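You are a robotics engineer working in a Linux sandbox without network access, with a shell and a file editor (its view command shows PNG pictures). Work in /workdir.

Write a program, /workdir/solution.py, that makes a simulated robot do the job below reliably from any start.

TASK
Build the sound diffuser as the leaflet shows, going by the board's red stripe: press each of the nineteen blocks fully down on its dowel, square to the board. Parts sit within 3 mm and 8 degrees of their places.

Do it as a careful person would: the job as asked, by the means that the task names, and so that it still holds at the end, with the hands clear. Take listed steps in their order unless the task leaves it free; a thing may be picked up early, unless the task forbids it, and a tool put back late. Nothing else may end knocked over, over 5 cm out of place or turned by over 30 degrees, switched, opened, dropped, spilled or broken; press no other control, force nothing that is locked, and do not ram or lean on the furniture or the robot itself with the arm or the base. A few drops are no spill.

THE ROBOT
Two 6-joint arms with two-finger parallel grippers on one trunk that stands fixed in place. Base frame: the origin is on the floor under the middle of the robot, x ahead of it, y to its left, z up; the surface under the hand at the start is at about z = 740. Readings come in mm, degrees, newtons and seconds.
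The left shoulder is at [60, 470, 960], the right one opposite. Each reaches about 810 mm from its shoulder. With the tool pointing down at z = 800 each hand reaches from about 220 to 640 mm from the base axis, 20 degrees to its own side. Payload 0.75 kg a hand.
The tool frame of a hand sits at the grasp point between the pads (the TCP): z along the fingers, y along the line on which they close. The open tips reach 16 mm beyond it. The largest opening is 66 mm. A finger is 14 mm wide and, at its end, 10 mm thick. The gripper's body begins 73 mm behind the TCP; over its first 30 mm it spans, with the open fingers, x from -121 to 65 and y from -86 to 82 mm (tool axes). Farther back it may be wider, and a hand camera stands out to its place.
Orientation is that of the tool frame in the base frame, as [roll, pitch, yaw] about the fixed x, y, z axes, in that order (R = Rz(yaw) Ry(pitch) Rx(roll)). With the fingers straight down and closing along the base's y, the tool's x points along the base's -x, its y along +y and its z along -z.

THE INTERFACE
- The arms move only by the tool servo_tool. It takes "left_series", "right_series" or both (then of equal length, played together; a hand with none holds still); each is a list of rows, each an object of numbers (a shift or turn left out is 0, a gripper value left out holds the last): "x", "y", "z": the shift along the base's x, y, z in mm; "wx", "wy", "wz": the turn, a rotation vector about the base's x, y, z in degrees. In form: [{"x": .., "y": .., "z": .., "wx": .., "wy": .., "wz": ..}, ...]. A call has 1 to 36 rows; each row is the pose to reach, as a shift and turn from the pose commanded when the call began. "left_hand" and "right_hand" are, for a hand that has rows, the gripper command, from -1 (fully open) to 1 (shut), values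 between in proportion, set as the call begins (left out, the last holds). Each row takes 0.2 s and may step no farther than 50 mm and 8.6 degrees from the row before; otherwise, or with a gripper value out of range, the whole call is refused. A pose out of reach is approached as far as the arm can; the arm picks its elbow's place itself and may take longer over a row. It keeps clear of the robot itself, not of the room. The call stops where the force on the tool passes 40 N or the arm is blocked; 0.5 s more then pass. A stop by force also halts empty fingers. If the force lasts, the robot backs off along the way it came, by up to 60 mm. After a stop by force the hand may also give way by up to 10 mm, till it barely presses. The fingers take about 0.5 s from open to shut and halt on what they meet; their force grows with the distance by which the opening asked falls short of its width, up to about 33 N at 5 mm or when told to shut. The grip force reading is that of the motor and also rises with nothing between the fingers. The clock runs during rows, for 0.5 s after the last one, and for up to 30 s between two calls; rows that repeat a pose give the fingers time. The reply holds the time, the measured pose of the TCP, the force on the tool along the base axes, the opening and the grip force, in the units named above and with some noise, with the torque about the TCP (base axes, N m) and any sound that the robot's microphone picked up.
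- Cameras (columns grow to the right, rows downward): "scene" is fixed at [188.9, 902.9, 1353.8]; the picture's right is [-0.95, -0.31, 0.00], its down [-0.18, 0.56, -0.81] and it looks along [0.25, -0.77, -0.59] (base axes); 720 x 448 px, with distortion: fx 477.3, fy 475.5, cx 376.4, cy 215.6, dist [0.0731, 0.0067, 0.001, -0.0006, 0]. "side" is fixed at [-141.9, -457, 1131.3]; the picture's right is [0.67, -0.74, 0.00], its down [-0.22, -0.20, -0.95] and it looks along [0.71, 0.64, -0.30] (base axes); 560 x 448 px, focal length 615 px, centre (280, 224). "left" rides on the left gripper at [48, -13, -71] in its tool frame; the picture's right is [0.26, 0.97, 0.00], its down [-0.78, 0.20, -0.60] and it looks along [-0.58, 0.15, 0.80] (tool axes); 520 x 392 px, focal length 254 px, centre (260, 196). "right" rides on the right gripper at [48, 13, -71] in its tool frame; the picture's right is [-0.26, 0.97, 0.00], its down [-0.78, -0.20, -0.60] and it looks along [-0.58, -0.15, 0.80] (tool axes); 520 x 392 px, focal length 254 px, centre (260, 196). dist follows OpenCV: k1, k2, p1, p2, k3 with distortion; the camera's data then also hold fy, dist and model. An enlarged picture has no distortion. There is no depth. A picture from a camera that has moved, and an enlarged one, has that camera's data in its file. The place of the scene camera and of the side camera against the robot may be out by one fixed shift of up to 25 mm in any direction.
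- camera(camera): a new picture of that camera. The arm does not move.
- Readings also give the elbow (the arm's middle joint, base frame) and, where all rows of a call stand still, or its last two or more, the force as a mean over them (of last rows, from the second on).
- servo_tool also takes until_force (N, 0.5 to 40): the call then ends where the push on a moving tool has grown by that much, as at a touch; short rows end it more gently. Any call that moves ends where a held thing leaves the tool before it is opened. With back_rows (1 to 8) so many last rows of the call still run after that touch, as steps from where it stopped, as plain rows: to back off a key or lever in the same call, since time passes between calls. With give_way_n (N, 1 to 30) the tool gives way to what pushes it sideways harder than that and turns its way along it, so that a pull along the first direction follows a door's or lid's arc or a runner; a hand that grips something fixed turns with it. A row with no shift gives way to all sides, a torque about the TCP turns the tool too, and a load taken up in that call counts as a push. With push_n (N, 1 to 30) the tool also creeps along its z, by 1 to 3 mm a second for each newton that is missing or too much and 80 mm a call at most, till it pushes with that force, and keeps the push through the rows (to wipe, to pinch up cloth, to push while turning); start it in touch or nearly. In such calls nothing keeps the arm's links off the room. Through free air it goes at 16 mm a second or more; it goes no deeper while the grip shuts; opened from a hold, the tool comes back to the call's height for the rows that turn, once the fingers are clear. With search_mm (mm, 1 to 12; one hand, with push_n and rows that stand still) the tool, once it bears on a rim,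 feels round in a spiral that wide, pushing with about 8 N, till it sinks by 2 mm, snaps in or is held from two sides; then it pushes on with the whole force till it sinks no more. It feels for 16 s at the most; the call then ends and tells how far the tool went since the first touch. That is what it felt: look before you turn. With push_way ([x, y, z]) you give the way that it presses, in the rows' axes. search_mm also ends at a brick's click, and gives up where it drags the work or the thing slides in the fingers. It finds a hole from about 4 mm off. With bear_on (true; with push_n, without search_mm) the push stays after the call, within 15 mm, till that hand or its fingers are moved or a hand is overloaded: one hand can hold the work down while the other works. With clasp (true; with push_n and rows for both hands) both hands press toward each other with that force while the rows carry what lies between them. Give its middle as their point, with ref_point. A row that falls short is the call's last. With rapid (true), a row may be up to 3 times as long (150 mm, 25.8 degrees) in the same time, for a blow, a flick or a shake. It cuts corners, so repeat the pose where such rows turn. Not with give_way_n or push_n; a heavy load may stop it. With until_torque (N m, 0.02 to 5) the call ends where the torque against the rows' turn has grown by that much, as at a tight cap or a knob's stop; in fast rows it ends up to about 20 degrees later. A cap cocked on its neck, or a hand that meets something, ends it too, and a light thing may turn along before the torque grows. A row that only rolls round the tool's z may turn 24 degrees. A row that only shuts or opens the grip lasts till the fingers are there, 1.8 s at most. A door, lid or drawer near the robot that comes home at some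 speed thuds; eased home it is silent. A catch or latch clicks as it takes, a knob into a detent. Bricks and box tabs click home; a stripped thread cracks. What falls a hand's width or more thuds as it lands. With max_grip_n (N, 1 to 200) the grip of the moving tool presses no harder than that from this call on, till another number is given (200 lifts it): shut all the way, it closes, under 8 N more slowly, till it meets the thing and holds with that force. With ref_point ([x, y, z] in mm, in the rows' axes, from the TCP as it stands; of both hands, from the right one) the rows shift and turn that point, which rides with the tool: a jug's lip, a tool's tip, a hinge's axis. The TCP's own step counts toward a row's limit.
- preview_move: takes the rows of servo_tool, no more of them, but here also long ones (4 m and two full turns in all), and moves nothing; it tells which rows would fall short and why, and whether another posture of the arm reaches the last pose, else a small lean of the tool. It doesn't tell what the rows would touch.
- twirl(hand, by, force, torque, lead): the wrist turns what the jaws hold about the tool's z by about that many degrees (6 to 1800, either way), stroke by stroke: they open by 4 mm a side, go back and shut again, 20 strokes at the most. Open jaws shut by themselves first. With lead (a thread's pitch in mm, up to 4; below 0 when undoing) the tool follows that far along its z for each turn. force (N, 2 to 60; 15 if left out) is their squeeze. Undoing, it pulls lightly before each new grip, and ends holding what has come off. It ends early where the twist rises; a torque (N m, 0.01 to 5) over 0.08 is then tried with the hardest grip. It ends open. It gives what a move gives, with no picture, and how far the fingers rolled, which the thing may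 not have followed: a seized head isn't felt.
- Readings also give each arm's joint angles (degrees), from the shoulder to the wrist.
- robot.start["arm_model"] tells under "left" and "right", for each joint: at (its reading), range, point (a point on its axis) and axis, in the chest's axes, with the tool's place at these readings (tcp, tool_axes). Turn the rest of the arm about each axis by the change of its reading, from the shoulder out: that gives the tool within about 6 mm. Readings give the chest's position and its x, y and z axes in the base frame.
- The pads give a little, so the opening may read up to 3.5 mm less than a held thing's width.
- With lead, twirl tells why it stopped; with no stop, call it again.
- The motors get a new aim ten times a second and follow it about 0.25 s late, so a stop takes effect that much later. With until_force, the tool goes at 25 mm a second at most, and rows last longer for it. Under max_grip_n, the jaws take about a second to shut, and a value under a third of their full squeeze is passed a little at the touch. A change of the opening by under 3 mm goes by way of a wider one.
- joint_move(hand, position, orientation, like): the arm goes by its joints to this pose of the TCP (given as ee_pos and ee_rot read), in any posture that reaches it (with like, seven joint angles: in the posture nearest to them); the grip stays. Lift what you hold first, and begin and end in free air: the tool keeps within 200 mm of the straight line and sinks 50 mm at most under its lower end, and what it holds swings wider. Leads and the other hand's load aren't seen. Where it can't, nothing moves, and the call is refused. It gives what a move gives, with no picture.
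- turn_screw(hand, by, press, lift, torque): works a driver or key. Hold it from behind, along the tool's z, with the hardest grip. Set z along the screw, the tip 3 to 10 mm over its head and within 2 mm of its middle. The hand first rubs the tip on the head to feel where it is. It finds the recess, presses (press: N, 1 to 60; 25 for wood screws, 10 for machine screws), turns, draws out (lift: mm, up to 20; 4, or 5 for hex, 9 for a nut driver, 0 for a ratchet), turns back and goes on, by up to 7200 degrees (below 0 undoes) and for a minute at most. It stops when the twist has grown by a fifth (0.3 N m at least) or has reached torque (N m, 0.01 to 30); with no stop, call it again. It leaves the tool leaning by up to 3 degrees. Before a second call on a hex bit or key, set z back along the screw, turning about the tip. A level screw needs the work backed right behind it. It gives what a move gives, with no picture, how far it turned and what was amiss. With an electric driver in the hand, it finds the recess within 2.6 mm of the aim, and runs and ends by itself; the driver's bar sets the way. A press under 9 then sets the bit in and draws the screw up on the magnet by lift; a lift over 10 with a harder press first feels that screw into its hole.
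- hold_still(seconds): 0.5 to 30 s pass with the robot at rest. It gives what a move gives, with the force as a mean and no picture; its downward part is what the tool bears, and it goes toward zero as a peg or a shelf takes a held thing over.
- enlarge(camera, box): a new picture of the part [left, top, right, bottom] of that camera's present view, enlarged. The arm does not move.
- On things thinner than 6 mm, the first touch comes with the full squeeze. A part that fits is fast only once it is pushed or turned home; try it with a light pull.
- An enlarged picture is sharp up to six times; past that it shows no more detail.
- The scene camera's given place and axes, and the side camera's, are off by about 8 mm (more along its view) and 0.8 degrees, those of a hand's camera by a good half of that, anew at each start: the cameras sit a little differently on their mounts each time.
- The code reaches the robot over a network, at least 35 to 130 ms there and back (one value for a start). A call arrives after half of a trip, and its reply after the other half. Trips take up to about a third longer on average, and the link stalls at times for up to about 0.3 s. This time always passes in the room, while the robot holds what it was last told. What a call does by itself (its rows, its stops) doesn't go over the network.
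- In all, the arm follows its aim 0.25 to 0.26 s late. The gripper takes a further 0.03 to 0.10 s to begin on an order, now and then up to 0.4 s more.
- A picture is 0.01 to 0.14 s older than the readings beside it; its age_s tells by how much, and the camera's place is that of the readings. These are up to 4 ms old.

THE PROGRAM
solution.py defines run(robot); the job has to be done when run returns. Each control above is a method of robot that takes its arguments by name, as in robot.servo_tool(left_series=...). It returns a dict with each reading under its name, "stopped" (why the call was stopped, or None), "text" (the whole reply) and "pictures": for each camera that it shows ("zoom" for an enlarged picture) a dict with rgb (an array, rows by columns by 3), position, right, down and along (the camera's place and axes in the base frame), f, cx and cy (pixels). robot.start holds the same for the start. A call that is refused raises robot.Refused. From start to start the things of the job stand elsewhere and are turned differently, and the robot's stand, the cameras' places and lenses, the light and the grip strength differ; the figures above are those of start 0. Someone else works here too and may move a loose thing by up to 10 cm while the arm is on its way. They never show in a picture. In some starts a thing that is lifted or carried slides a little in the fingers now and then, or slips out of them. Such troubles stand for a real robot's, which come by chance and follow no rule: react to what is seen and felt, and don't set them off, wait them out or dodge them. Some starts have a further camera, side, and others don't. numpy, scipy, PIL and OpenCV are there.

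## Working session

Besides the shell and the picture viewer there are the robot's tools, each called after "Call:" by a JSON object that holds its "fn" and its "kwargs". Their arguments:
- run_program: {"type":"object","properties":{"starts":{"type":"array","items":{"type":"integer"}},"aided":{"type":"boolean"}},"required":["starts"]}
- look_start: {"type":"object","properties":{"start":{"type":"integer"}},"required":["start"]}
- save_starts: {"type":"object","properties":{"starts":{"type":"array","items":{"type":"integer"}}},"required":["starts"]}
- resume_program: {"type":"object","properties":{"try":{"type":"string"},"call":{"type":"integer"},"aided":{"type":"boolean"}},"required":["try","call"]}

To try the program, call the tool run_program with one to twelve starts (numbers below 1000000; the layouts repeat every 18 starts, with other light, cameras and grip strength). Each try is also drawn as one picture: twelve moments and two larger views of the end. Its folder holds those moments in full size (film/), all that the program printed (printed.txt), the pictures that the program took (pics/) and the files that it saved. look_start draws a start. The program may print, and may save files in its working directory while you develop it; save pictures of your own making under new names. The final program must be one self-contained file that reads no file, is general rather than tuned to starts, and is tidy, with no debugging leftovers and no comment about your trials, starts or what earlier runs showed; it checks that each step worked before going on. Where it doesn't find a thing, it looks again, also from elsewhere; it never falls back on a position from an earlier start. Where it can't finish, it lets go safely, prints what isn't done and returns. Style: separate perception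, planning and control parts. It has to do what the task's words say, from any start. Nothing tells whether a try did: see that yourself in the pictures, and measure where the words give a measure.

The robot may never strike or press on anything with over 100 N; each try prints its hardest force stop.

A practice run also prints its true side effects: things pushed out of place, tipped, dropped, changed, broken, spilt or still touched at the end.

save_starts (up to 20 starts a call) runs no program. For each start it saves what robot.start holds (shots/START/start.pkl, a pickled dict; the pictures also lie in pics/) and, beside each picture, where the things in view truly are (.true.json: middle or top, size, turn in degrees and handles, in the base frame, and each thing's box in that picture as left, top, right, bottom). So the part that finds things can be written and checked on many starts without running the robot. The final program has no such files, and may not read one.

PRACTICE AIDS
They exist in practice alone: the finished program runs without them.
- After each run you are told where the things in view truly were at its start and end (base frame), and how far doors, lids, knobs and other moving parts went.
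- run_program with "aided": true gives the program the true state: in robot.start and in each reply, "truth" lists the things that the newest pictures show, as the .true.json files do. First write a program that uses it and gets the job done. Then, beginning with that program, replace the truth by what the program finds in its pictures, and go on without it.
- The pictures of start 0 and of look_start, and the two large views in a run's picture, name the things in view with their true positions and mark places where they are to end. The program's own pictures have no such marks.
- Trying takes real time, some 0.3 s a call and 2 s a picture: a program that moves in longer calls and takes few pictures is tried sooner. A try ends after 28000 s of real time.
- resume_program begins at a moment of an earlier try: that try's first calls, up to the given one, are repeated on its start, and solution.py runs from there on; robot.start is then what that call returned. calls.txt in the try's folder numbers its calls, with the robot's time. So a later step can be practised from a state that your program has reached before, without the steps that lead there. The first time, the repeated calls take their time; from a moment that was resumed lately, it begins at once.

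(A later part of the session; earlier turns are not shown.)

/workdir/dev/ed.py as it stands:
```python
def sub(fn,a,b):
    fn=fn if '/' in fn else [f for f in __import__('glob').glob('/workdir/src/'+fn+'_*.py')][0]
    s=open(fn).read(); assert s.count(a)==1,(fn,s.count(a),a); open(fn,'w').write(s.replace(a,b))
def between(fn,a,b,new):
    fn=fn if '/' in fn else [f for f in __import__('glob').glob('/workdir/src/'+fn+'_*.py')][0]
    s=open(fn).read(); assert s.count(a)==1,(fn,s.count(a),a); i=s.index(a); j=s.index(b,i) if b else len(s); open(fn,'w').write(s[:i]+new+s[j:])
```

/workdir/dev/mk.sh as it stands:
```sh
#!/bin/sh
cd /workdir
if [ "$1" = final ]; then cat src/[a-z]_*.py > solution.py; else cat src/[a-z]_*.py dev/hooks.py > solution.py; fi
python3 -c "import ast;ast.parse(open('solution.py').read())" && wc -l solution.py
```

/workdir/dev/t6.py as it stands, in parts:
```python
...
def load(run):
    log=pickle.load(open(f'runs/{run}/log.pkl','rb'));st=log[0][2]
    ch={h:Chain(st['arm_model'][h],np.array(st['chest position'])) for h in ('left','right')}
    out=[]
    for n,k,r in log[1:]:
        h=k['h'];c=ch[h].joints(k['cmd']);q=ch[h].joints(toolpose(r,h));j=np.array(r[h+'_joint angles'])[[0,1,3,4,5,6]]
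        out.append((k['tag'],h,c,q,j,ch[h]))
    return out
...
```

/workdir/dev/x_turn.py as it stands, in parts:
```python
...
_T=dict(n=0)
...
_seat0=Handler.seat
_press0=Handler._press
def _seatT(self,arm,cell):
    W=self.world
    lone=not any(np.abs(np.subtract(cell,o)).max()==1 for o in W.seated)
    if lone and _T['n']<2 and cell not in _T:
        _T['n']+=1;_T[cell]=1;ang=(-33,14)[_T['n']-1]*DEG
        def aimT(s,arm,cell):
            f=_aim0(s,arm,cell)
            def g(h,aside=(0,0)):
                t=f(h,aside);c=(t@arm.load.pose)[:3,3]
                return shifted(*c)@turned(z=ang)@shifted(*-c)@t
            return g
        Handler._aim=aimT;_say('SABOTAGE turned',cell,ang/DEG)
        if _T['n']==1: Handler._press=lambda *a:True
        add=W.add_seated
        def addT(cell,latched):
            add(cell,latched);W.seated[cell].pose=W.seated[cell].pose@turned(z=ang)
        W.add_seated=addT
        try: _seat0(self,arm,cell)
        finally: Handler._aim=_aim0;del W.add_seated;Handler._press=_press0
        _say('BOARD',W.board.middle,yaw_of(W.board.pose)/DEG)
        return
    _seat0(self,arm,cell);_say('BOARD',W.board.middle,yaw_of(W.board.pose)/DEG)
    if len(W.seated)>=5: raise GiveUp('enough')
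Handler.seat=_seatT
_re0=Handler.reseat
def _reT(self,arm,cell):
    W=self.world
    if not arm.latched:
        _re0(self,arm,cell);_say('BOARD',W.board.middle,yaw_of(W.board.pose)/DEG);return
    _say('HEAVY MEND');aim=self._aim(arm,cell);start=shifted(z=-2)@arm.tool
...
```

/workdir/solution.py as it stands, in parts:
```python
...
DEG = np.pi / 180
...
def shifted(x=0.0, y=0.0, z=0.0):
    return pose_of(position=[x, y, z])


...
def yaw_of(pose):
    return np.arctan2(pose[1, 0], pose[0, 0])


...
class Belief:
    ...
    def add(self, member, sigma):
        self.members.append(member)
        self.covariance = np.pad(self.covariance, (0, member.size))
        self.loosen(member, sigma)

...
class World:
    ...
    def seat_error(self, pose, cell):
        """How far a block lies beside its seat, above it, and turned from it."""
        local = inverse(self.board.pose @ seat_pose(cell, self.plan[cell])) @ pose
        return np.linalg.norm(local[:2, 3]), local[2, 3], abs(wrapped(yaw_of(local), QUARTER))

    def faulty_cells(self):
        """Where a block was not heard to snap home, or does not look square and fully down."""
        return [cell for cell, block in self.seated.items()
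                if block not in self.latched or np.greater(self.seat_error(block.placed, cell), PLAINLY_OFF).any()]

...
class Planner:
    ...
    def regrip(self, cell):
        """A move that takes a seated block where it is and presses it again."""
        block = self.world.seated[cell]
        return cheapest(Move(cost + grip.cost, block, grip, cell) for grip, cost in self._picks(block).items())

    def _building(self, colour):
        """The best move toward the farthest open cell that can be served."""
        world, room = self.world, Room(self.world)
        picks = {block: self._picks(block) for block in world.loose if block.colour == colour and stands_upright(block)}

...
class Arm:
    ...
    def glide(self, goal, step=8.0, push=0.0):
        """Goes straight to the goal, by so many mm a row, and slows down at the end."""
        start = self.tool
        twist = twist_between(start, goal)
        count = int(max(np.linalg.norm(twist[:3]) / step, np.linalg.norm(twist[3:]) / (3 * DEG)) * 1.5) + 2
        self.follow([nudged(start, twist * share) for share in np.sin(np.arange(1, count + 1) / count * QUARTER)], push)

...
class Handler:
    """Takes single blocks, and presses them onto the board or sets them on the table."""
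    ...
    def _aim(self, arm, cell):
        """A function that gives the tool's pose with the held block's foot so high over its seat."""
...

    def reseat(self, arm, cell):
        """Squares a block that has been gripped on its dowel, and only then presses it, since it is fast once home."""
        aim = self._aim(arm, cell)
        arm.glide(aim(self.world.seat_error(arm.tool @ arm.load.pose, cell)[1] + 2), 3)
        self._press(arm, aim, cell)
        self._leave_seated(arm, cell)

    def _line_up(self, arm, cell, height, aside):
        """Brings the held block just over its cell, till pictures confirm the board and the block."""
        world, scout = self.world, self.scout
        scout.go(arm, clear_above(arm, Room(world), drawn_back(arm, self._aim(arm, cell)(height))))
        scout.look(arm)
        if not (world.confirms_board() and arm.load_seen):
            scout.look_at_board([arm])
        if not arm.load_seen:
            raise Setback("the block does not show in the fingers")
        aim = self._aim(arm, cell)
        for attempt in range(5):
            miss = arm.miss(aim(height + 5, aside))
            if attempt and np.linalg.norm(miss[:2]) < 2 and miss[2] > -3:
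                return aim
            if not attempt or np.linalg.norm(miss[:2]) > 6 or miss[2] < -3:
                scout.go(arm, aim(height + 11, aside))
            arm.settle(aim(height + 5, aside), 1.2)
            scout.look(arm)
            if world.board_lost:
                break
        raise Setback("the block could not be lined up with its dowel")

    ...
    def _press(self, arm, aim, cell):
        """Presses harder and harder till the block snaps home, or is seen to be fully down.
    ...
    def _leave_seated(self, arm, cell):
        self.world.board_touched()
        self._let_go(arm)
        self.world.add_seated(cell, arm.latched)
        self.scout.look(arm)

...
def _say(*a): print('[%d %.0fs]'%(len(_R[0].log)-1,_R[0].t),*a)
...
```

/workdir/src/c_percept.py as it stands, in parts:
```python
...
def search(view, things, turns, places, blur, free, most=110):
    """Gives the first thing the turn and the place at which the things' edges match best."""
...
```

```bash
cd /workdir; for s in 300 302 303; do echo == $s; grep -E -A200 "SABOTAGE turned" runs/023_start$s/printed.txt | grep -v -E "hole|look|load" | cut -c1-170 | head -48; done
```

```text
== 300
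[34 91s] SABOTAGE turned (-1, 2) -33.0
[38 101s]   glide z797.9  [-0.37  1.04 -0.44  0.03  0.09 -0.01] [1.9 0.  2.8]  
[40 102s]   glide z796.8  [-0.71  0.78 -0.68 -0.06  0.17  0.16] [-9.4  3.5  2.2]  
[41 103s]   glide z796.8  [-0.01  0.6  -0.38  0.09  0.05 -0.24] [ 0.7 -0.4 -1.2]  
[42 104s]   glide z786.8  [-0.2  -0.07  0.56  0.04 -0.04 -0.32] [-1.8  1.8  2.4]  
[44 108s]   glide z829.1  [-0.   -0.2   0.05  0.02  0.1  -0.17] [ 0.5 -0.6 -6.5]  
[45 108s] SEATED (-1, 2) [ 0.34  2.49 33.56] False
[45 108s] BOARD [425.01 219.67 740.11] -90.65094325567324
[49 113s]   glide z808.1  [-0.01  0.05 -0.29 -0.02 -0.02  0.02] [-0.2 -0.5  3.7]  
[50 114s]   glide z782.8  [-0.19 -0.08 -0.33 -0.06 -0.11 -0.03] [ 2.4 -0.2  4.2]  
[51 116s] MEND (-1, 2)
[52 120s]   glide z784.0  [-0.38 -0.27  0.77 -0.26  0.15 -0.16] [ 0.4 -0.3 -4.2]  
[53 121s]   glide z778.5 5.0 [ 0.03 -0.25  2.38 -0.06 -0.16 -0.05] [-1.6 -0.1 14.2] L snap
[55 125s]   glide z823.0  [ 0.09 -0.53 -0.1  -0.05 -0.08 -0.08] [ 0.   0.  -4.7] L 
[56 125s] SEATED (-1, 2) [0.05 1.11 0.02] True
[56 125s] BOARD [425.13 219.43 740.07] -90.72807091215995
[56 125s] MOVE white (np.float64(23.0), array([462., 379., 753.]), 'left', 0, 11, (2, 0), None) 0.4s
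[60 134s]   glide z787.1  [-0.29  0.97  1.17  0.1   0.16 -0.29] [-6.7  2.3  2.2] L 
[61 136s]   glide z762.1  [ 0.16 -0.7   0.73 -0.   -0.02 -0.25] [0.8 0.  3.9] L 
[62 137s] SABOTAGE turned (2, 0) 14.0
[66 145s]   glide z797.8  [ 0.15 -0.95 -0.39 -0.14 -0.06 -0.17] [-2.4  1.8  2.8]  
[68 146s]   glide z796.9  [-1.36  1.22 -1.7   0.12 -0.   -0.22] [-0.6 -0.3  1.1]  
[69 147s]   glide z796.9  [-0.78  1.31 -0.68  0.2   0.12  0.08] [-7.1  5.6  2.1]  
[70 148s]   glide z796.9  [ 0.83 -0.88  0.82 -0.16 -0.15  0.18] [-1.5  1.9  2. ]  
[71 149s]   glide z796.9  [ 0.03 -0.08 -0.08 -0.08 -0.04 -0.02] [ 2.8 -2.8 -1.4]  
[72 151s]   glide z786.9  [-0.35  0.13 -0.24  0.01  0.08 -0.01] [ 1.3 -0.6  2.4]  
[73 152s]   glide z778.9 5.0 [ 0.27  0.15  1.82 -0.09  0.05  0.  ] [-3.5  4.3 13.9] L snap
[75 156s]   glide z822.3  [-0.15 -0.04 -0.29  0.04  0.15 -0.08] [ 0.9 -0.3 -6.2] L 
[76 156s] SEATED (2, 0) [ 0.04  1.06 13.64] True
[76 156s] BOARD [423.78 222.03 740.  ] -90.90193340054996
[80 161s]   glide z811.1  [ 0.79  0.33  0.78  0.16 -0.01 -0.16] [ 1.8 -0.5  3.2] L 
[81 162s]   glide z791.1  [ 1.17 -0.2   0.83  0.08 -0.04 -0.13] [ 1.  -0.2  3.1] L 
[82 164s] HEAVY MEND
[83 165s]   glide z789.6 22 [-0.07  0.   -0.92 -0.18 -0.14 -0.1 ] [ 2.9 -2.8 22.2] L 
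[84 168s] twisted [-1.72  0.25 -1.44  0.06  0.48  5.46] [0.7, -2.6, 18.6] [0.13, -0.17, 0.77] []
[85 169s]   glide z789.6 5 [-1.41  0.52 -1.15  0.13  0.35  1.77] [-2.6  1.1 -5.1] L 
[87 172s]   glide z819.1  [ 0.51 -0.23  0.36 -0.03 -0.08  0.05] [ 3.  -2.7 -5.8] L 
[88 172s] SEATED (2, 0) [ 0.11  0.99 13.61] True
[88 172s] BOARD [428.99 222.11 739.99] -94.82530373762492
Stopping: enough
Not done: no white block at (column, row) (-2, -1); no white block at (column, row) (0, 1); no white block at (column, row) (1, -2); no yellow block at (column, row) (-2,
[89 180s] END seated 2 worst [ 0.14  1.08 13.61] real 149s cpu 20s






== 302
[39 113s] SABOTAGE turned (2, 0) -33.0
[43 122s]   glide z797.2  [ 0.97 -0.5  -0.11  0.   -0.07 -0.12] [ 0.6 -1.3  3.5]  
[45 123s]   glide z796.1  [ 0.92  0.08  0.11  0.1  -0.09 -0.06] [ 6.6 -7.  -5.1]  
[46 124s]   glide z796.1  [ 0.16  0.16 -1.03 -0.05  0.02 -0.04] [  9.2 -10.6  -5. ]  
[47 126s]   glide z786.1  [-0.09  0.3   0.42  0.01  0.21  0.03] [-2.3  1.8  2.9]  
[49 129s]   glide z828.8  [ 0.18 -0.17  0.19  0.16  0.08  0.03] [ 2.3 -1.5 -5.3]  
[50 129s] SEATED (2, 0) [ 0.1   1.96 32.85] False
[50 129s] BOARD [414.71 174.71 739.9 ] -90.18265682625112
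[54 134s]   glide z806.9  [ 0.15  0.89  0.41 -0.06 -0.01  0.12] [ 1.1 -1.4  3.4]  
[55 136s]   glide z781.8  [ 0.14  0.2   0.57 -0.01  0.03  0.04] [-0.8  0.   2.2]  
[56 137s] HEAVY MEND
[57 138s]   glide z778.8 22 [ 0.34 -0.01  1.92 -0.14 -0.03  0.01] [-5.9  7.9 27.3] L 
[58 141s] twisted [ 0.1  -0.35 -1.38  0.16 -0.25 -6.45] [7.1, -3.2, 15.9] [0.41, 0.19, -0.88] []
[59 143s]   glide z777.9 5 [-0.66  1.17 -1.15  0.09  0.36 -0.17] [ 9.  -9.8 -2.7]  pop
[61 147s]   glide z819.0  [ 0.15  0.73 -0.32  0.15 -0.03  0.19] [ 1.2 -1.5 -5.9]  
[62 147s] SEATED (2, 0) [0.21 0.54 6.87] False
[62 147s] BOARD [401.65 175.14 739.65] -84.81228150622442
Stopping: enough
Not done: no white block at (column, row) (-2, -1); no white block at (column, row) (-1, 2); no white block at (column, row) (0, 1); no white block at (column, row) (1, -
[63 156s] END seated 1 worst [0.21 0.54 6.87] real 129s cpu 20s




























== 303
[33 90s] SABOTAGE turned (2, 0) -33.0
[38 103s]   glide z798.0  [-0.57  0.16 -1.56 -0.18 -0.05  0.06] [ 3.3 -5.6  2. ]  
[40 105s]   glide z786.9  [ 0.39 -1.1   2.84 -0.36 -0.24  0.1 ] [-3.5  4.7  3.7]  
[42 108s]   glide z831.3  [-0.12  0.56 -1.07  0.07  0.07  0.  ] [ 0.  -0.8 -5.8]  
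[43 108s] SEATED (2, 0) [ 0.22  1.96 32.83] False
[43 108s] BOARD [405.13  76.53 739.99] -92.25465900793537
[47 113s]   glide z807.0  [-0.55  1.54 -3.31  0.51  0.25 -0.14] [-11.1  15.8   0.5]  
[48 114s]   glide z807.0  [-0.17  0.71 -2.04  0.28  0.26  0.46] [ 1.5 -2.6 -4.9]  
[49 116s]   glide z781.9  [ 0.28 -0.78  2.47 -0.17 -0.02 -0.01] [ 1.4 -2.4  3.4]  
[50 118s] MEND (2, 0)
[51 122s]   glide z781.3  [ 0.93 -0.89  5.69 -0.3  -0.24  0.31] [-2.6  3.5 -4.5]  
[52 124s]   glide z776.3 5.0 [ 0.14 -0.4   1.69 -0.3  -0.23  0.19] [ 4.9 -8.7 12. ] L snap
[54 129s]   glide z822.0  [ 1.07 -0.31  3.13 -0.39 -0.21  0.08] [ 3.7 -5.1 -4.3] L 
[55 129s] SEATED (2, 0) [0.17 0.87 0.12] True
[55 129s] BOARD [404.79  76.09 739.97] -92.05299959224281
[55 129s] MOVE white (np.float64(24.7), array([412., 238., 752.]), 'left', 0, 11, (-1, 2), None) 0.4s
[59 139s]   glide z786.9  [ 0.83 -0.24  0.99 -0.25 -0.14 -0.01] [ 2.1 -1.6  2.8] L 
[60 141s]   glide z761.8  [-0.44 -0.39  0.68  0.11  0.01  0.05] [ 1.2 -0.4  3.5] L 
[61 142s] SABOTAGE turned (-1, 2) 14.0
[65 152s]   glide z798.7  [-0.64 -0.8   1.29 -0.01  0.11  0.17] [ 1.5 -1.4  2.8]  
[67 154s]   glide z791.3  [-0.43  0.33  1.11  0.06 -0.08  0.19] [-12.2  11.    1.4]  
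[68 156s]   glide z783.3 5.0 [ 0.36 -0.39  1.4   0.01  0.12  0.09] [-13.5  11.4  10.4] L snap
[70 159s]   glide z822.0  [-0.38  0.36  0.86 -0.07 -0.04 -0.01] [-0.2  0.  -5.4] L 
[71 159s] SEATED (-1, 2) [ 0.15  0.78 13.92] True
[71 159s] BOARD [404.8   77.54 739.87] -91.74709318657578
[75 169s]   glide z810.8  [ 0.45 -0.6   1.1   0.11  0.01  0.04] [ 2.9 -2.   4.4] L 
[76 171s]   glide z790.6  [-0.12 -0.36 -0.37  0.02 -0.09 -0.11] [ 3.7 -3.3  3.3] L 
[77 172s] HEAVY MEND
[78 174s]   glide z788.0 22 [-0.18 -0.49  1.5   0.05 -0.2  -0.1 ] [ 5.5 -4.5 25.3] L 
[79 177s] twisted [-3.    0.16 -0.32  0.68  0.1  -7.48] [0.9, 0.4, 18.9] [0.15, 0.31, -1.11] []
[80 178s]   glide z788.2 5 [ 0.34  1.3  -0.16  0.28 -0.17 -4.09] [-10.9  10.7   8.5] L 
[81 181s]   glide z819.8  [-0.98  1.27  0.04  0.21 -0.13 -0.14] [-2.2  3.3  0. ]  pop
Trying again: the left arm stopped: stopped in row 7 (left hand): the held thing left the tool; the commanded pose is now the measured one
[88 211s] MOVE white (np.float64(29.6), array([295., -92., 753.]), 'left', 12, 11, (0, 1), None) 0.4s
[94 261s]   glide z786.9  [ 1.17  1.71 -1.15  0.24 -0.15  0.02] [ 1.7 -4.1  2.2]  
[95 262s]   glide z786.9  [-1.36  0.3   0.62  0.21  0.4   0.14] [-5.9 15.2  1.6]  
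[96 264s]   glide z761.9  [-0.47 -0.24  1.28  0.02  0.05 -0.09] [ 0.4 -0.3  2.8]  
Stopping: the board is not to be found
[116 329s]   glide z773.9  [-0.1   0.54  0.58  0.18 -0.06  0.09] [ 1.6 -2.4  4.7]  
[117 331s]   glide z766.9 2.0 [-0.2   0.81 -0.02  0.3   0.01 -0.  ] [-0.8  0.4  8.1]  
[119 334s]   glide z804.1  [-1.09  1.32 -1.24  0.01  0.19  0.05] [-0.2  1.8 -5.8]  
Not done: no white block at (column, row) (-2, -1); no white block at (column, row) (0, 1); no white block at (column, row) (1, -2); no yellow block at (column, row) (-2,
[121 342s] END seated 2 worst [2.88 0.85 6.07] real 309s cpu 86s
```

```bash
cd /workdir; for r in runs/01[3-9]_* runs/02[01]_*; do grep -E "SEATED|MEND" $r/printed.txt | python3 -c "
import sys,re
last={}
for l in sys.stdin:
    c=re.search(r'\(.*?\)',l).group()
    if 'MEND' in l: print('$r',l.strip(),'| before:',last.get(c))
    else: last[c]=l.strip()
"; done
```

```text
runs/013_start7 [305 706s] MEND (1, 1) | before: [299 694s] SEATED (1, 1) [0.65 2.68 0.18] ['snap']
runs/013_start7 [320 728s] MEND (1, 1) | before: [314 717s] SEATED (1, 1) [0.68 2.36 0.11] []
runs/019_start102 [242 606s] MEND (-1, 1) | before: [236 597s] SEATED (-1, 1) [0.18 0.35 0.04] False
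runs/019_start102 [342 838s] MEND (1, 1) | before: [336 827s] SEATED (1, 1) [0.62 4.09 0.3 ] True
runs/020_start217 [499 1139s] MEND (0, 2) | before: [493 1123s] SEATED (0, 2) [1.08 0.01 1.13] False
runs/020_start219 [340 840s] MEND (2, -1) | before: [334 829s] SEATED (2, -1) [0.09 0.75 0.36] False
runs/020_start226 [177 424s] MEND (-1, 1) | before: [171 410s] SEATED (-1, 1) [0.24 0.17 0.06] False
runs/020_start226 [465 1048s] MEND (1, -1) | before: [459 1038s] SEATED (1, -1) [1.26 1.39 1.04] False
runs/020_start228 [424 994s] MEND (2, 1) | before: [418 984s] SEATED (2, 1) [0.21 0.35 0.71] False
runs/020_start228 [515 1170s] MEND (-2, 0) | before: [509 1158s] SEATED (-2, 0) [0.62 0.93 0.76] False
runs/020_start228 [525 1186s] MEND (-2, 0) | before: [519 1176s] SEATED (-2, 0) [1.98 0.81 0.33] False
runs/020_start230 [588 1396s] MEND (-2, 0) | before: [582 1385s] SEATED (-2, 0) [1.73 1.66 1.47] False
runs/021_start238 [463 1123s] MEND (2, -1) | before: None
runs/021_start247 [200 579s] MEND (2, 0) | before: None
runs/021_start247 [273 764s] MEND (2, 0) | before: [204 587s] SEATED (2, 0) [0. 0. 0.] True
```

```bash
cd /workdir; cat > /tmp/e.py <<'E'
exec(open('/workdir/dev/ed.py').read())
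between('j','    def reseat(self','    def _line_up(','''    def reseat(self, arm, cell):
        """Presses a block that has been gripped on its dowel. If it is turned, eases it up and squares it first."""
        aim = self._aim(arm, cell)
        if self.world.is_turned(arm.tool @ arm.load.pose, cell):
            arm.glide(shifted(z=3) @ arm.tool, 3)
            arm.glide(aim(4), 3)
        self._press(arm, aim, cell)
        self._leave_seated(arm, cell)

''')
sub('e','''    def faulty_cells(self):''','''    def is_turned(self, pose, cell):
        return self.seat_error(pose, cell)[2] > 4 * DEG

    def faulty_cells(self):''')
sub('g','''        """A move that takes a seated block where it is and presses it again."""
        block = self.world.seated[cell]
''','''        """A move that takes a seated block where it is and presses it again.

        There is none for a block that has snapped home turned: twisting it would turn the board.
        """
        block = self.world.seated[cell]
        if block in self.world.latched and self.world.is_turned(block.placed, cell):
            return None
''')
E
python3 /tmp/e.py; python3 - <<'E'
s=open('/workdir/dev/x_turn.py').read()
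s=s[:s.index('_re0=Handler')].replace("if _T['n']==1: Handler._press","Handler._press").replace("(-33,14)","(-33,40)")
s+='''_re0=Handler.reseat
def _reT(self,arm,cell):
    W=self.world;_re0(self,arm,cell);_say('BOARD',W.board.middle,yaw_of(W.board.pose)/DEG)
Handler.reseat=_reT
'''
s=s.replace("len(W.seated)>=5","len(W.seated)>=3")
open('/workdir/dev/x_turn.py','w').write(s)
E
dev/mk.sh; cat dev/x_turn.py >> solution.py
```

```text
2623 solution.py
```

Call:
{"fn": "run_program", "kwargs": {"starts": [301,302,303], "aided": true}}

```text
start 301: the program ran to its end; ended at 228 s after 109 calls; force stops 0; side effects: none; picture: runs/024_start301/film.png
truly, at the start (base frame, mm): diffuser board middle [427.0, 214.0, 755.0], turned -90.0 degrees; short diffuser block middle [389.0, 366.0, 752.0], turned -17.0 degrees; short diffuser block middle [329.0, 6.0, 752.0], turned -83.0 degrees; short diffuser block middle [312.0, 383.0, 752.0], turned 166.0 degrees; short diffuser block middle [308.0, -51.0, 752.0], turned 99.0 degrees; short diffuser block middle [273.0, 190.0, 752.0], turned 2.0 degrees; medium diffuser block middle [298.0, 515.0, 765.0], turned -155.0 degrees; medium diffuser block middle [388.0, 445.0, 765.0], turned -97.0 degrees; medium diffuser block middle [383.0, -151.0, 765.0], turned 22.0 degrees; medium diffuser block middle [301.0, 445.0, 765.0], turned 160.0 degrees; medium diffuser block middle [285.0, 123.0, 765.0], turned -68.0 degrees; long diffuser block middle [446.0, -140.0, 777.0], turned -120.0 degrees; long diffuser block middle [518.0, 37.0, 777.0], turned -169.0 degrees; long diffuser block middle [465.0, 575.0, 777.0], turned -167.0 degrees; long diffuser block middle [448.0, 71.0, 777.0], turned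 -85.0 degrees; long diffuser block middle [499.0, 452.0, 777.0], turned -111.0 degrees
truly, at the end (base frame, mm): diffuser board middle [427.0, 215.0, 755.0], turned -89.0 degrees; short diffuser block middle [503.0, 252.0, 771.0], turned 1.0 degrees; short diffuser block middle [432.0, 143.0, 771.0], turned 92.0 degrees; short diffuser block middle [312.0, 383.0, 752.0], turned 166.0 degrees; short diffuser block middle [308.0, -51.0, 752.0], turned 99.0 degrees; short diffuser block middle [467.0, 216.0, 771.0], turned 90.0 degrees; medium diffuser block middle [298.0, 515.0, 765.0], turned -155.0 degrees; medium diffuser block middle [388.0, 445.0, 765.0], turned -97.0 degrees; medium diffuser block middle [383.0, -151.0, 765.0], turned 22.0 degrees; medium diffuser block middle [301.0, 445.0, 765.0], turned 160.0 degrees; medium diffuser block middle [285.0, 123.0, 765.0], turned -68.0 degrees; long diffuser block middle [446.0, -140.0, 777.0], turned -120.0 degrees; long diffuser block middle [518.0, 37.0, 777.0], turned -169.0 degrees; long diffuser block middle [465.0, 575.0, 777.0], turned -167.0 degrees; long diffuser block middle [448.0, 71.0, 777.0], turned -85.0 degrees; long diffuser block middle [499.0, 452.0, 777.0], turned -111.0 degrees

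start 302: the program ran to its end; ended at 262 s after 113 calls; force stops 0; side effects: none; picture: runs/024_start302/film.png
truly, at the start (base frame, mm): diffuser board middle [416.0, 180.0, 755.0], turned -90.0 degrees; short diffuser block middle [368.0, 323.0, 752.0], turned -113.0 degrees; short diffuser block middle [292.0, -63.0, 752.0], turned -95.0 degrees; short diffuser block middle [280.0, 336.0, 752.0], turned -86.0 degrees; short diffuser block middle [385.0, -239.0, 752.0], turned 99.0 degrees; short diffuser block middle [297.0, 26.0, 752.0], turned -98.0 degrees; medium diffuser block middle [313.0, 459.0, 765.0], turned -53.0 degrees; medium diffuser block middle [373.0, 382.0, 765.0], turned -102.0 degrees; medium diffuser block middle [494.0, -192.0, 765.0], turned 155.0 degrees; medium diffuser block middle [295.0, 393.0, 765.0], turned -83.0 degrees; medium diffuser block middle [376.0, 34.0, 765.0], turned -82.0 degrees; long diffuser block middle [447.0, -121.0, 777.0], turned -55.0 degrees; long diffuser block middle [469.0, 10.0, 777.0], turned -5.0 degrees; long diffuser block middle [374.0, 508.0, 777.0], turned -105.0 degrees; long diffuser block middle [384.0, -70.0, 777.0], turned -55.0 degrees; long diffuser block middle [414.0, 444.0, 777.0], turned -91.0 degrees
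truly, at the end (base frame, mm): diffuser board middle [414.0, 182.0, 755.0], turned -89.0 degrees; short diffuser block middle [490.0, 219.0, 771.0], turned 90.0 degrees; short diffuser block middle [292.0, -63.0, 752.0], turned -95.0 degrees; short diffuser block middle [420.0, 110.0, 771.0], turned 1.0 degrees; short diffuser block middle [385.0, -239.0, 752.0], turned 99.0 degrees; short diffuser block middle [454.0, 183.0, 771.0], turned 91.0 degrees; medium diffuser block middle [313.0, 459.0, 765.0], turned -53.0 degrees; medium diffuser block middle [373.0, 382.0, 765.0], turned -102.0 degrees; medium diffuser block middle [494.0, -192.0, 765.0], turned 155.0 degrees; medium diffuser block middle [295.0, 393.0, 765.0], turned -83.0 degrees; medium diffuser block middle [376.0, 34.0, 765.0], turned -82.0 degrees; long diffuser block middle [447.0, -121.0, 777.0], turned -55.0 degrees; long diffuser block middle [469.0, 10.0, 777.0], turned -5.0 degrees; long diffuser block middle [374.0, 508.0, 777.0], turned -105.0 degrees; long diffuser block middle [384.0, -70.0, 777.0], turned -55.0 degrees; long diffuser block middle [414.0, 444.0, 777.0], turned -91.0 degrees

start 303: the program ran to its end; ended at 261 s after 112 calls; force stops 0; side effects: none; picture: runs/024_start303/film.png
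truly, at the start (base frame, mm): diffuser board middle [405.0, 74.0, 755.0], turned -93.0 degrees; short diffuser block middle [414.0, 235.0, 752.0], turned -148.0 degrees; short diffuser block middle [305.0, -152.0, 752.0], turned -173.0 degrees; short diffuser block middle [287.0, 235.0, 752.0], turned 103.0 degrees; short diffuser block middle [390.0, -325.0, 752.0], turned -9.0 degrees; short diffuser block middle [296.0, -93.0, 752.0], turned 47.0 degrees; medium diffuser block middle [353.0, 407.0, 765.0], turned -150.0 degrees; medium diffuser block middle [328.0, 293.0, 765.0], turned -74.0 degrees; medium diffuser block middle [379.0, -243.0, 765.0], turned 130.0 degrees; medium diffuser block middle [349.0, 217.0, 765.0], turned -95.0 degrees; medium diffuser block middle [394.0, -73.0, 765.0], turned 80.0 degrees; long diffuser block middle [427.0, -141.0, 777.0], turned 170.0 degrees; long diffuser block middle [515.0, -71.0, 777.0], turned -179.0 degrees; long diffuser block middle [412.0, 386.0, 777.0], turned -105.0 degrees; long diffuser block middle [371.0, -158.0, 777.0], turned -94.0 degrees; long diffuser block middle [444.0, 310.0, 777.0], turned 149.0 degrees
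truly, at the end (base frame, mm): diffuser board middle [405.0, 71.0, 755.0], turned -92.0 degrees; short diffuser block middle [482.0, 104.0, 771.0], turned -93.0 degrees; short diffuser block middle [305.0, -152.0, 752.0], turned -173.0 degrees; short diffuser block middle [406.0, -1.0, 771.0], turned -2.0 degrees; short diffuser block middle [390.0, -325.0, 752.0], turned -9.0 degrees; short diffuser block middle [445.0, 70.0, 771.0], turned 88.0 degrees; medium diffuser block middle [353.0, 407.0, 765.0], turned -150.0 degrees; medium diffuser block middle [328.0, 293.0, 765.0], turned -74.0 degrees; medium diffuser block middle [379.0, -243.0, 765.0], turned 130.0 degrees; medium diffuser block middle [349.0, 217.0, 765.0], turned -95.0 degrees; medium diffuser block middle [394.0, -73.0, 765.0], turned 80.0 degrees; long diffuser block middle [427.0, -141.0, 777.0], turned 170.0 degrees; long diffuser block middle [515.0, -71.0, 777.0], turned -179.0 degrees; long diffuser block middle [412.0, 386.0, 777.0], turned -105.0 degrees; long diffuser block middle [371.0, -158.0, 777.0], turned -94.0 degrees; long diffuser block middle [444.0, 310.0, 777.0], turned 149.0 degrees
```

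```bash
cd /workdir; for s in 301 302 303; do echo == $s; grep -E "SABOTAGE|SEATED|MEND|BOARD|pop|snap|Trying|Stopping" runs/024_start$s/printed.txt | cut -c1-150 | head -30; done
```

```text
== 301
[33 88s] SABOTAGE turned (-1, 2) -33.0
[43 105s] SEATED (-1, 2) [ 0.34  2.05 32.66] False
[43 105s] BOARD [432.31 214.43 739.99] -90.14274600917992
[49 113s] MEND (-1, 2)
[52 120s]   glide z778.7 5.0 [-0.08  0.53  2.12  0.09 -0.09  0.04] [-4.7  2.6 13.4] L snap
[55 123s] SEATED (-1, 2) [0.09 1.08 0.05] True
[55 123s] BOARD [431.82 214.74 739.97] -89.85237325322481
[61 136s] SABOTAGE turned (2, 0) 40.0
[77 161s] SEATED (2, 0) [ 0.32  2.1  40.27] False
[77 161s] BOARD [431.7  214.04 739.95] -89.80504741629123
[83 173s] MEND (2, 0)
[86 181s]   glide z779.3 5.0 [ 0.69  0.15  1.94  0.05 -0.24 -0.08] [-7.9  7.8 11.5] L snap
[89 185s] SEATED (2, 0) [0.07 1.04 1.29] True
[89 185s] BOARD [431.78 215.37 739.9 ] -89.59978386145656
[105 216s]   glide z778.7 5.0 [ 0.07 -0.18  1.6   0.08 -0.21 -0.18] [-0.8  1.4 13.9] L snap
[108 220s] SEATED (0, 1) [0.07 1.13 0.33] True
[108 220s] BOARD [431.43 215.95 739.85] -89.49974469810948
Stopping: enough
== 302
[39 113s] SABOTAGE turned (2, 0) -33.0
[48 127s] SEATED (2, 0) [ 0.13  1.83 32.72] False
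[48 127s] BOARD [414.92 174.63 739.88] -90.15681699512686
[54 135s] MEND (2, 0)
[57 142s]   glide z778.6 5.0 [ 0.46  0.26  1.73  0.02 -0.28  0.13] [-6.6  8.7 11.2] L snap
[60 146s] SEATED (2, 0) [0.19 0.75 0.09] True
[60 146s] BOARD [413.99 175.1  739.83] -90.26503088347977
[67 163s] SABOTAGE turned (-1, 2) 40.0
[77 183s] SEATED (-1, 2) [ 0.12  1.72 40.41] False
[77 183s] BOARD [414.42 175.26 739.65] -90.28571968029365
[83 194s] MEND (-1, 2)
[85 202s]   glide z782.0  [ 0.21  0.76 -0.29  0.1  -0.24 -0.16] [10.9 -7.3 -4.8]  pop
[86 203s]   glide z777.0 5.0 [ 0.55  0.38  2.94  0.01 -0.24 -0.15] [-12.3   7.9  13.7] L snap
[89 207s] SEATED (-1, 2) [0.21 0.67 0.4 ] True
[89 207s] BOARD [413.67 175.93 739.62] -90.03763217655596
[109 251s]   glide z777.0 5.0 [ 0.16 -0.09  1.73 -0.08 -0.24  0.21] [-6.3  4.3 13.7] L snap
[112 254s] SEATED (0, 1) [0.21 0.89 0.15] True
[112 254s] BOARD [413.01 177.21 739.6 ] -89.66992299540911
Stopping: enough
== 303
[33 90s] SABOTAGE turned (2, 0) -33.0
[46 116s] SEATED (2, 0) [ 0.34  1.74 33.21] False
[46 116s] BOARD [405.06  76.72 740.02] -92.33053681945951
[55 141s] MEND (2, 0)
[58 148s]   glide z779.2 5.0 [ 0.28 -0.15  2.09  0.11 -0.09  0.05] [ -8.3 -11.2  10.8] L snap
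[61 152s] SEATED (2, 0) [0.37 0.98 0.29] True
[61 152s] BOARD [403.94  74.75 740.  ] -92.71023036779106
[69 175s] SABOTAGE turned (-1, 2) 40.0
[78 191s] SEATED (-1, 2) [ 0.13  1.68 39.99] False
[78 191s] BOARD [403.91  75.52 739.91] -92.70442813670958
[84 204s] MEND (-1, 2)
[86 211s]   glide z782.4  [ 0.78  0.51  2.39  0.03 -0.39 -0.1 ] [ 2.2 -2.  -5.2]  pop
[87 213s]   glide z777.4 5.0 [ 1.07 -0.36  2.45 -0.18 -0.38 -0.12] [-3.   2.7 12.2] L snap
[90 217s] SEATED (-1, 2) [0.17 0.66 0.73] True
[90 217s] BOARD [404.87  74.75 739.89] -92.04643229230992
[107 247s]   glide z777.1 5.0 [-0.33 -0.19  1.67 -0.02 -0.22 -0.19] [ 2.5 -2.2 13.4] L snap
[110 252s] SEATED (0, 1) [0.15 1.05 0.24] True
[110 252s] BOARD [404.58  74.15 739.87] -91.94633416446966
Stopping: enough
```

```bash
cd /workdir; dev/mk.sh final; awk 'length>120{print FILENAME": "FNR": "length}' src/*.py; python3 - <<'E'
import re,ast
s=open('/workdir/solution.py').read();t=ast.parse(s)
names=set()
for n in ast.walk(t):
    if isinstance(n,(ast.FunctionDef,ast.ClassDef)): names.add(n.name)
    elif isinstance(n,ast.Name) and isinstance(n.ctx,ast.Store): names.add(n.id)
    elif isinstance(n,ast.Attribute) and isinstance(n.ctx,ast.Store): names.add(n.attr)
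    elif isinstance(n,ast.alias): names.add((n.asname or n.name))
    elif isinstance(n,ast.arg): names.add(n.arg)
print([n for n in names if len(re.findall(r'\b'+re.escape(n)+r'\b',s))<2])
for f in ast.walk(t):
    if isinstance(f,ast.FunctionDef):
        st={n.id for n in ast.walk(f) if isinstance(n,ast.Name) and isinstance(n.ctx,ast.Store)}|{a.arg for a in f.args.args}
        ld={n.id for n in ast.walk(f) if isinstance(n,ast.Name) and isinstance(n.ctx,ast.Load)}
        u=st-ld-{'_','self'}
        if u: print(f.name,u)
E
dev/mk.sh
```

```text
2535 solution.py
src/c_percept.py: 291: 124
src/d_find.py: 123: 127
src/e_map.py: 144: 121
src/e_map.py: 337: 123
src/e_map.py: 339: 124
src/g_plan.py: 324: 126
src/g_plan.py: 327: 126
src/j_job.py: 447: 122
src/j_job.py: 448: 122
['run', '__post_init__']
2623 solution.py
```

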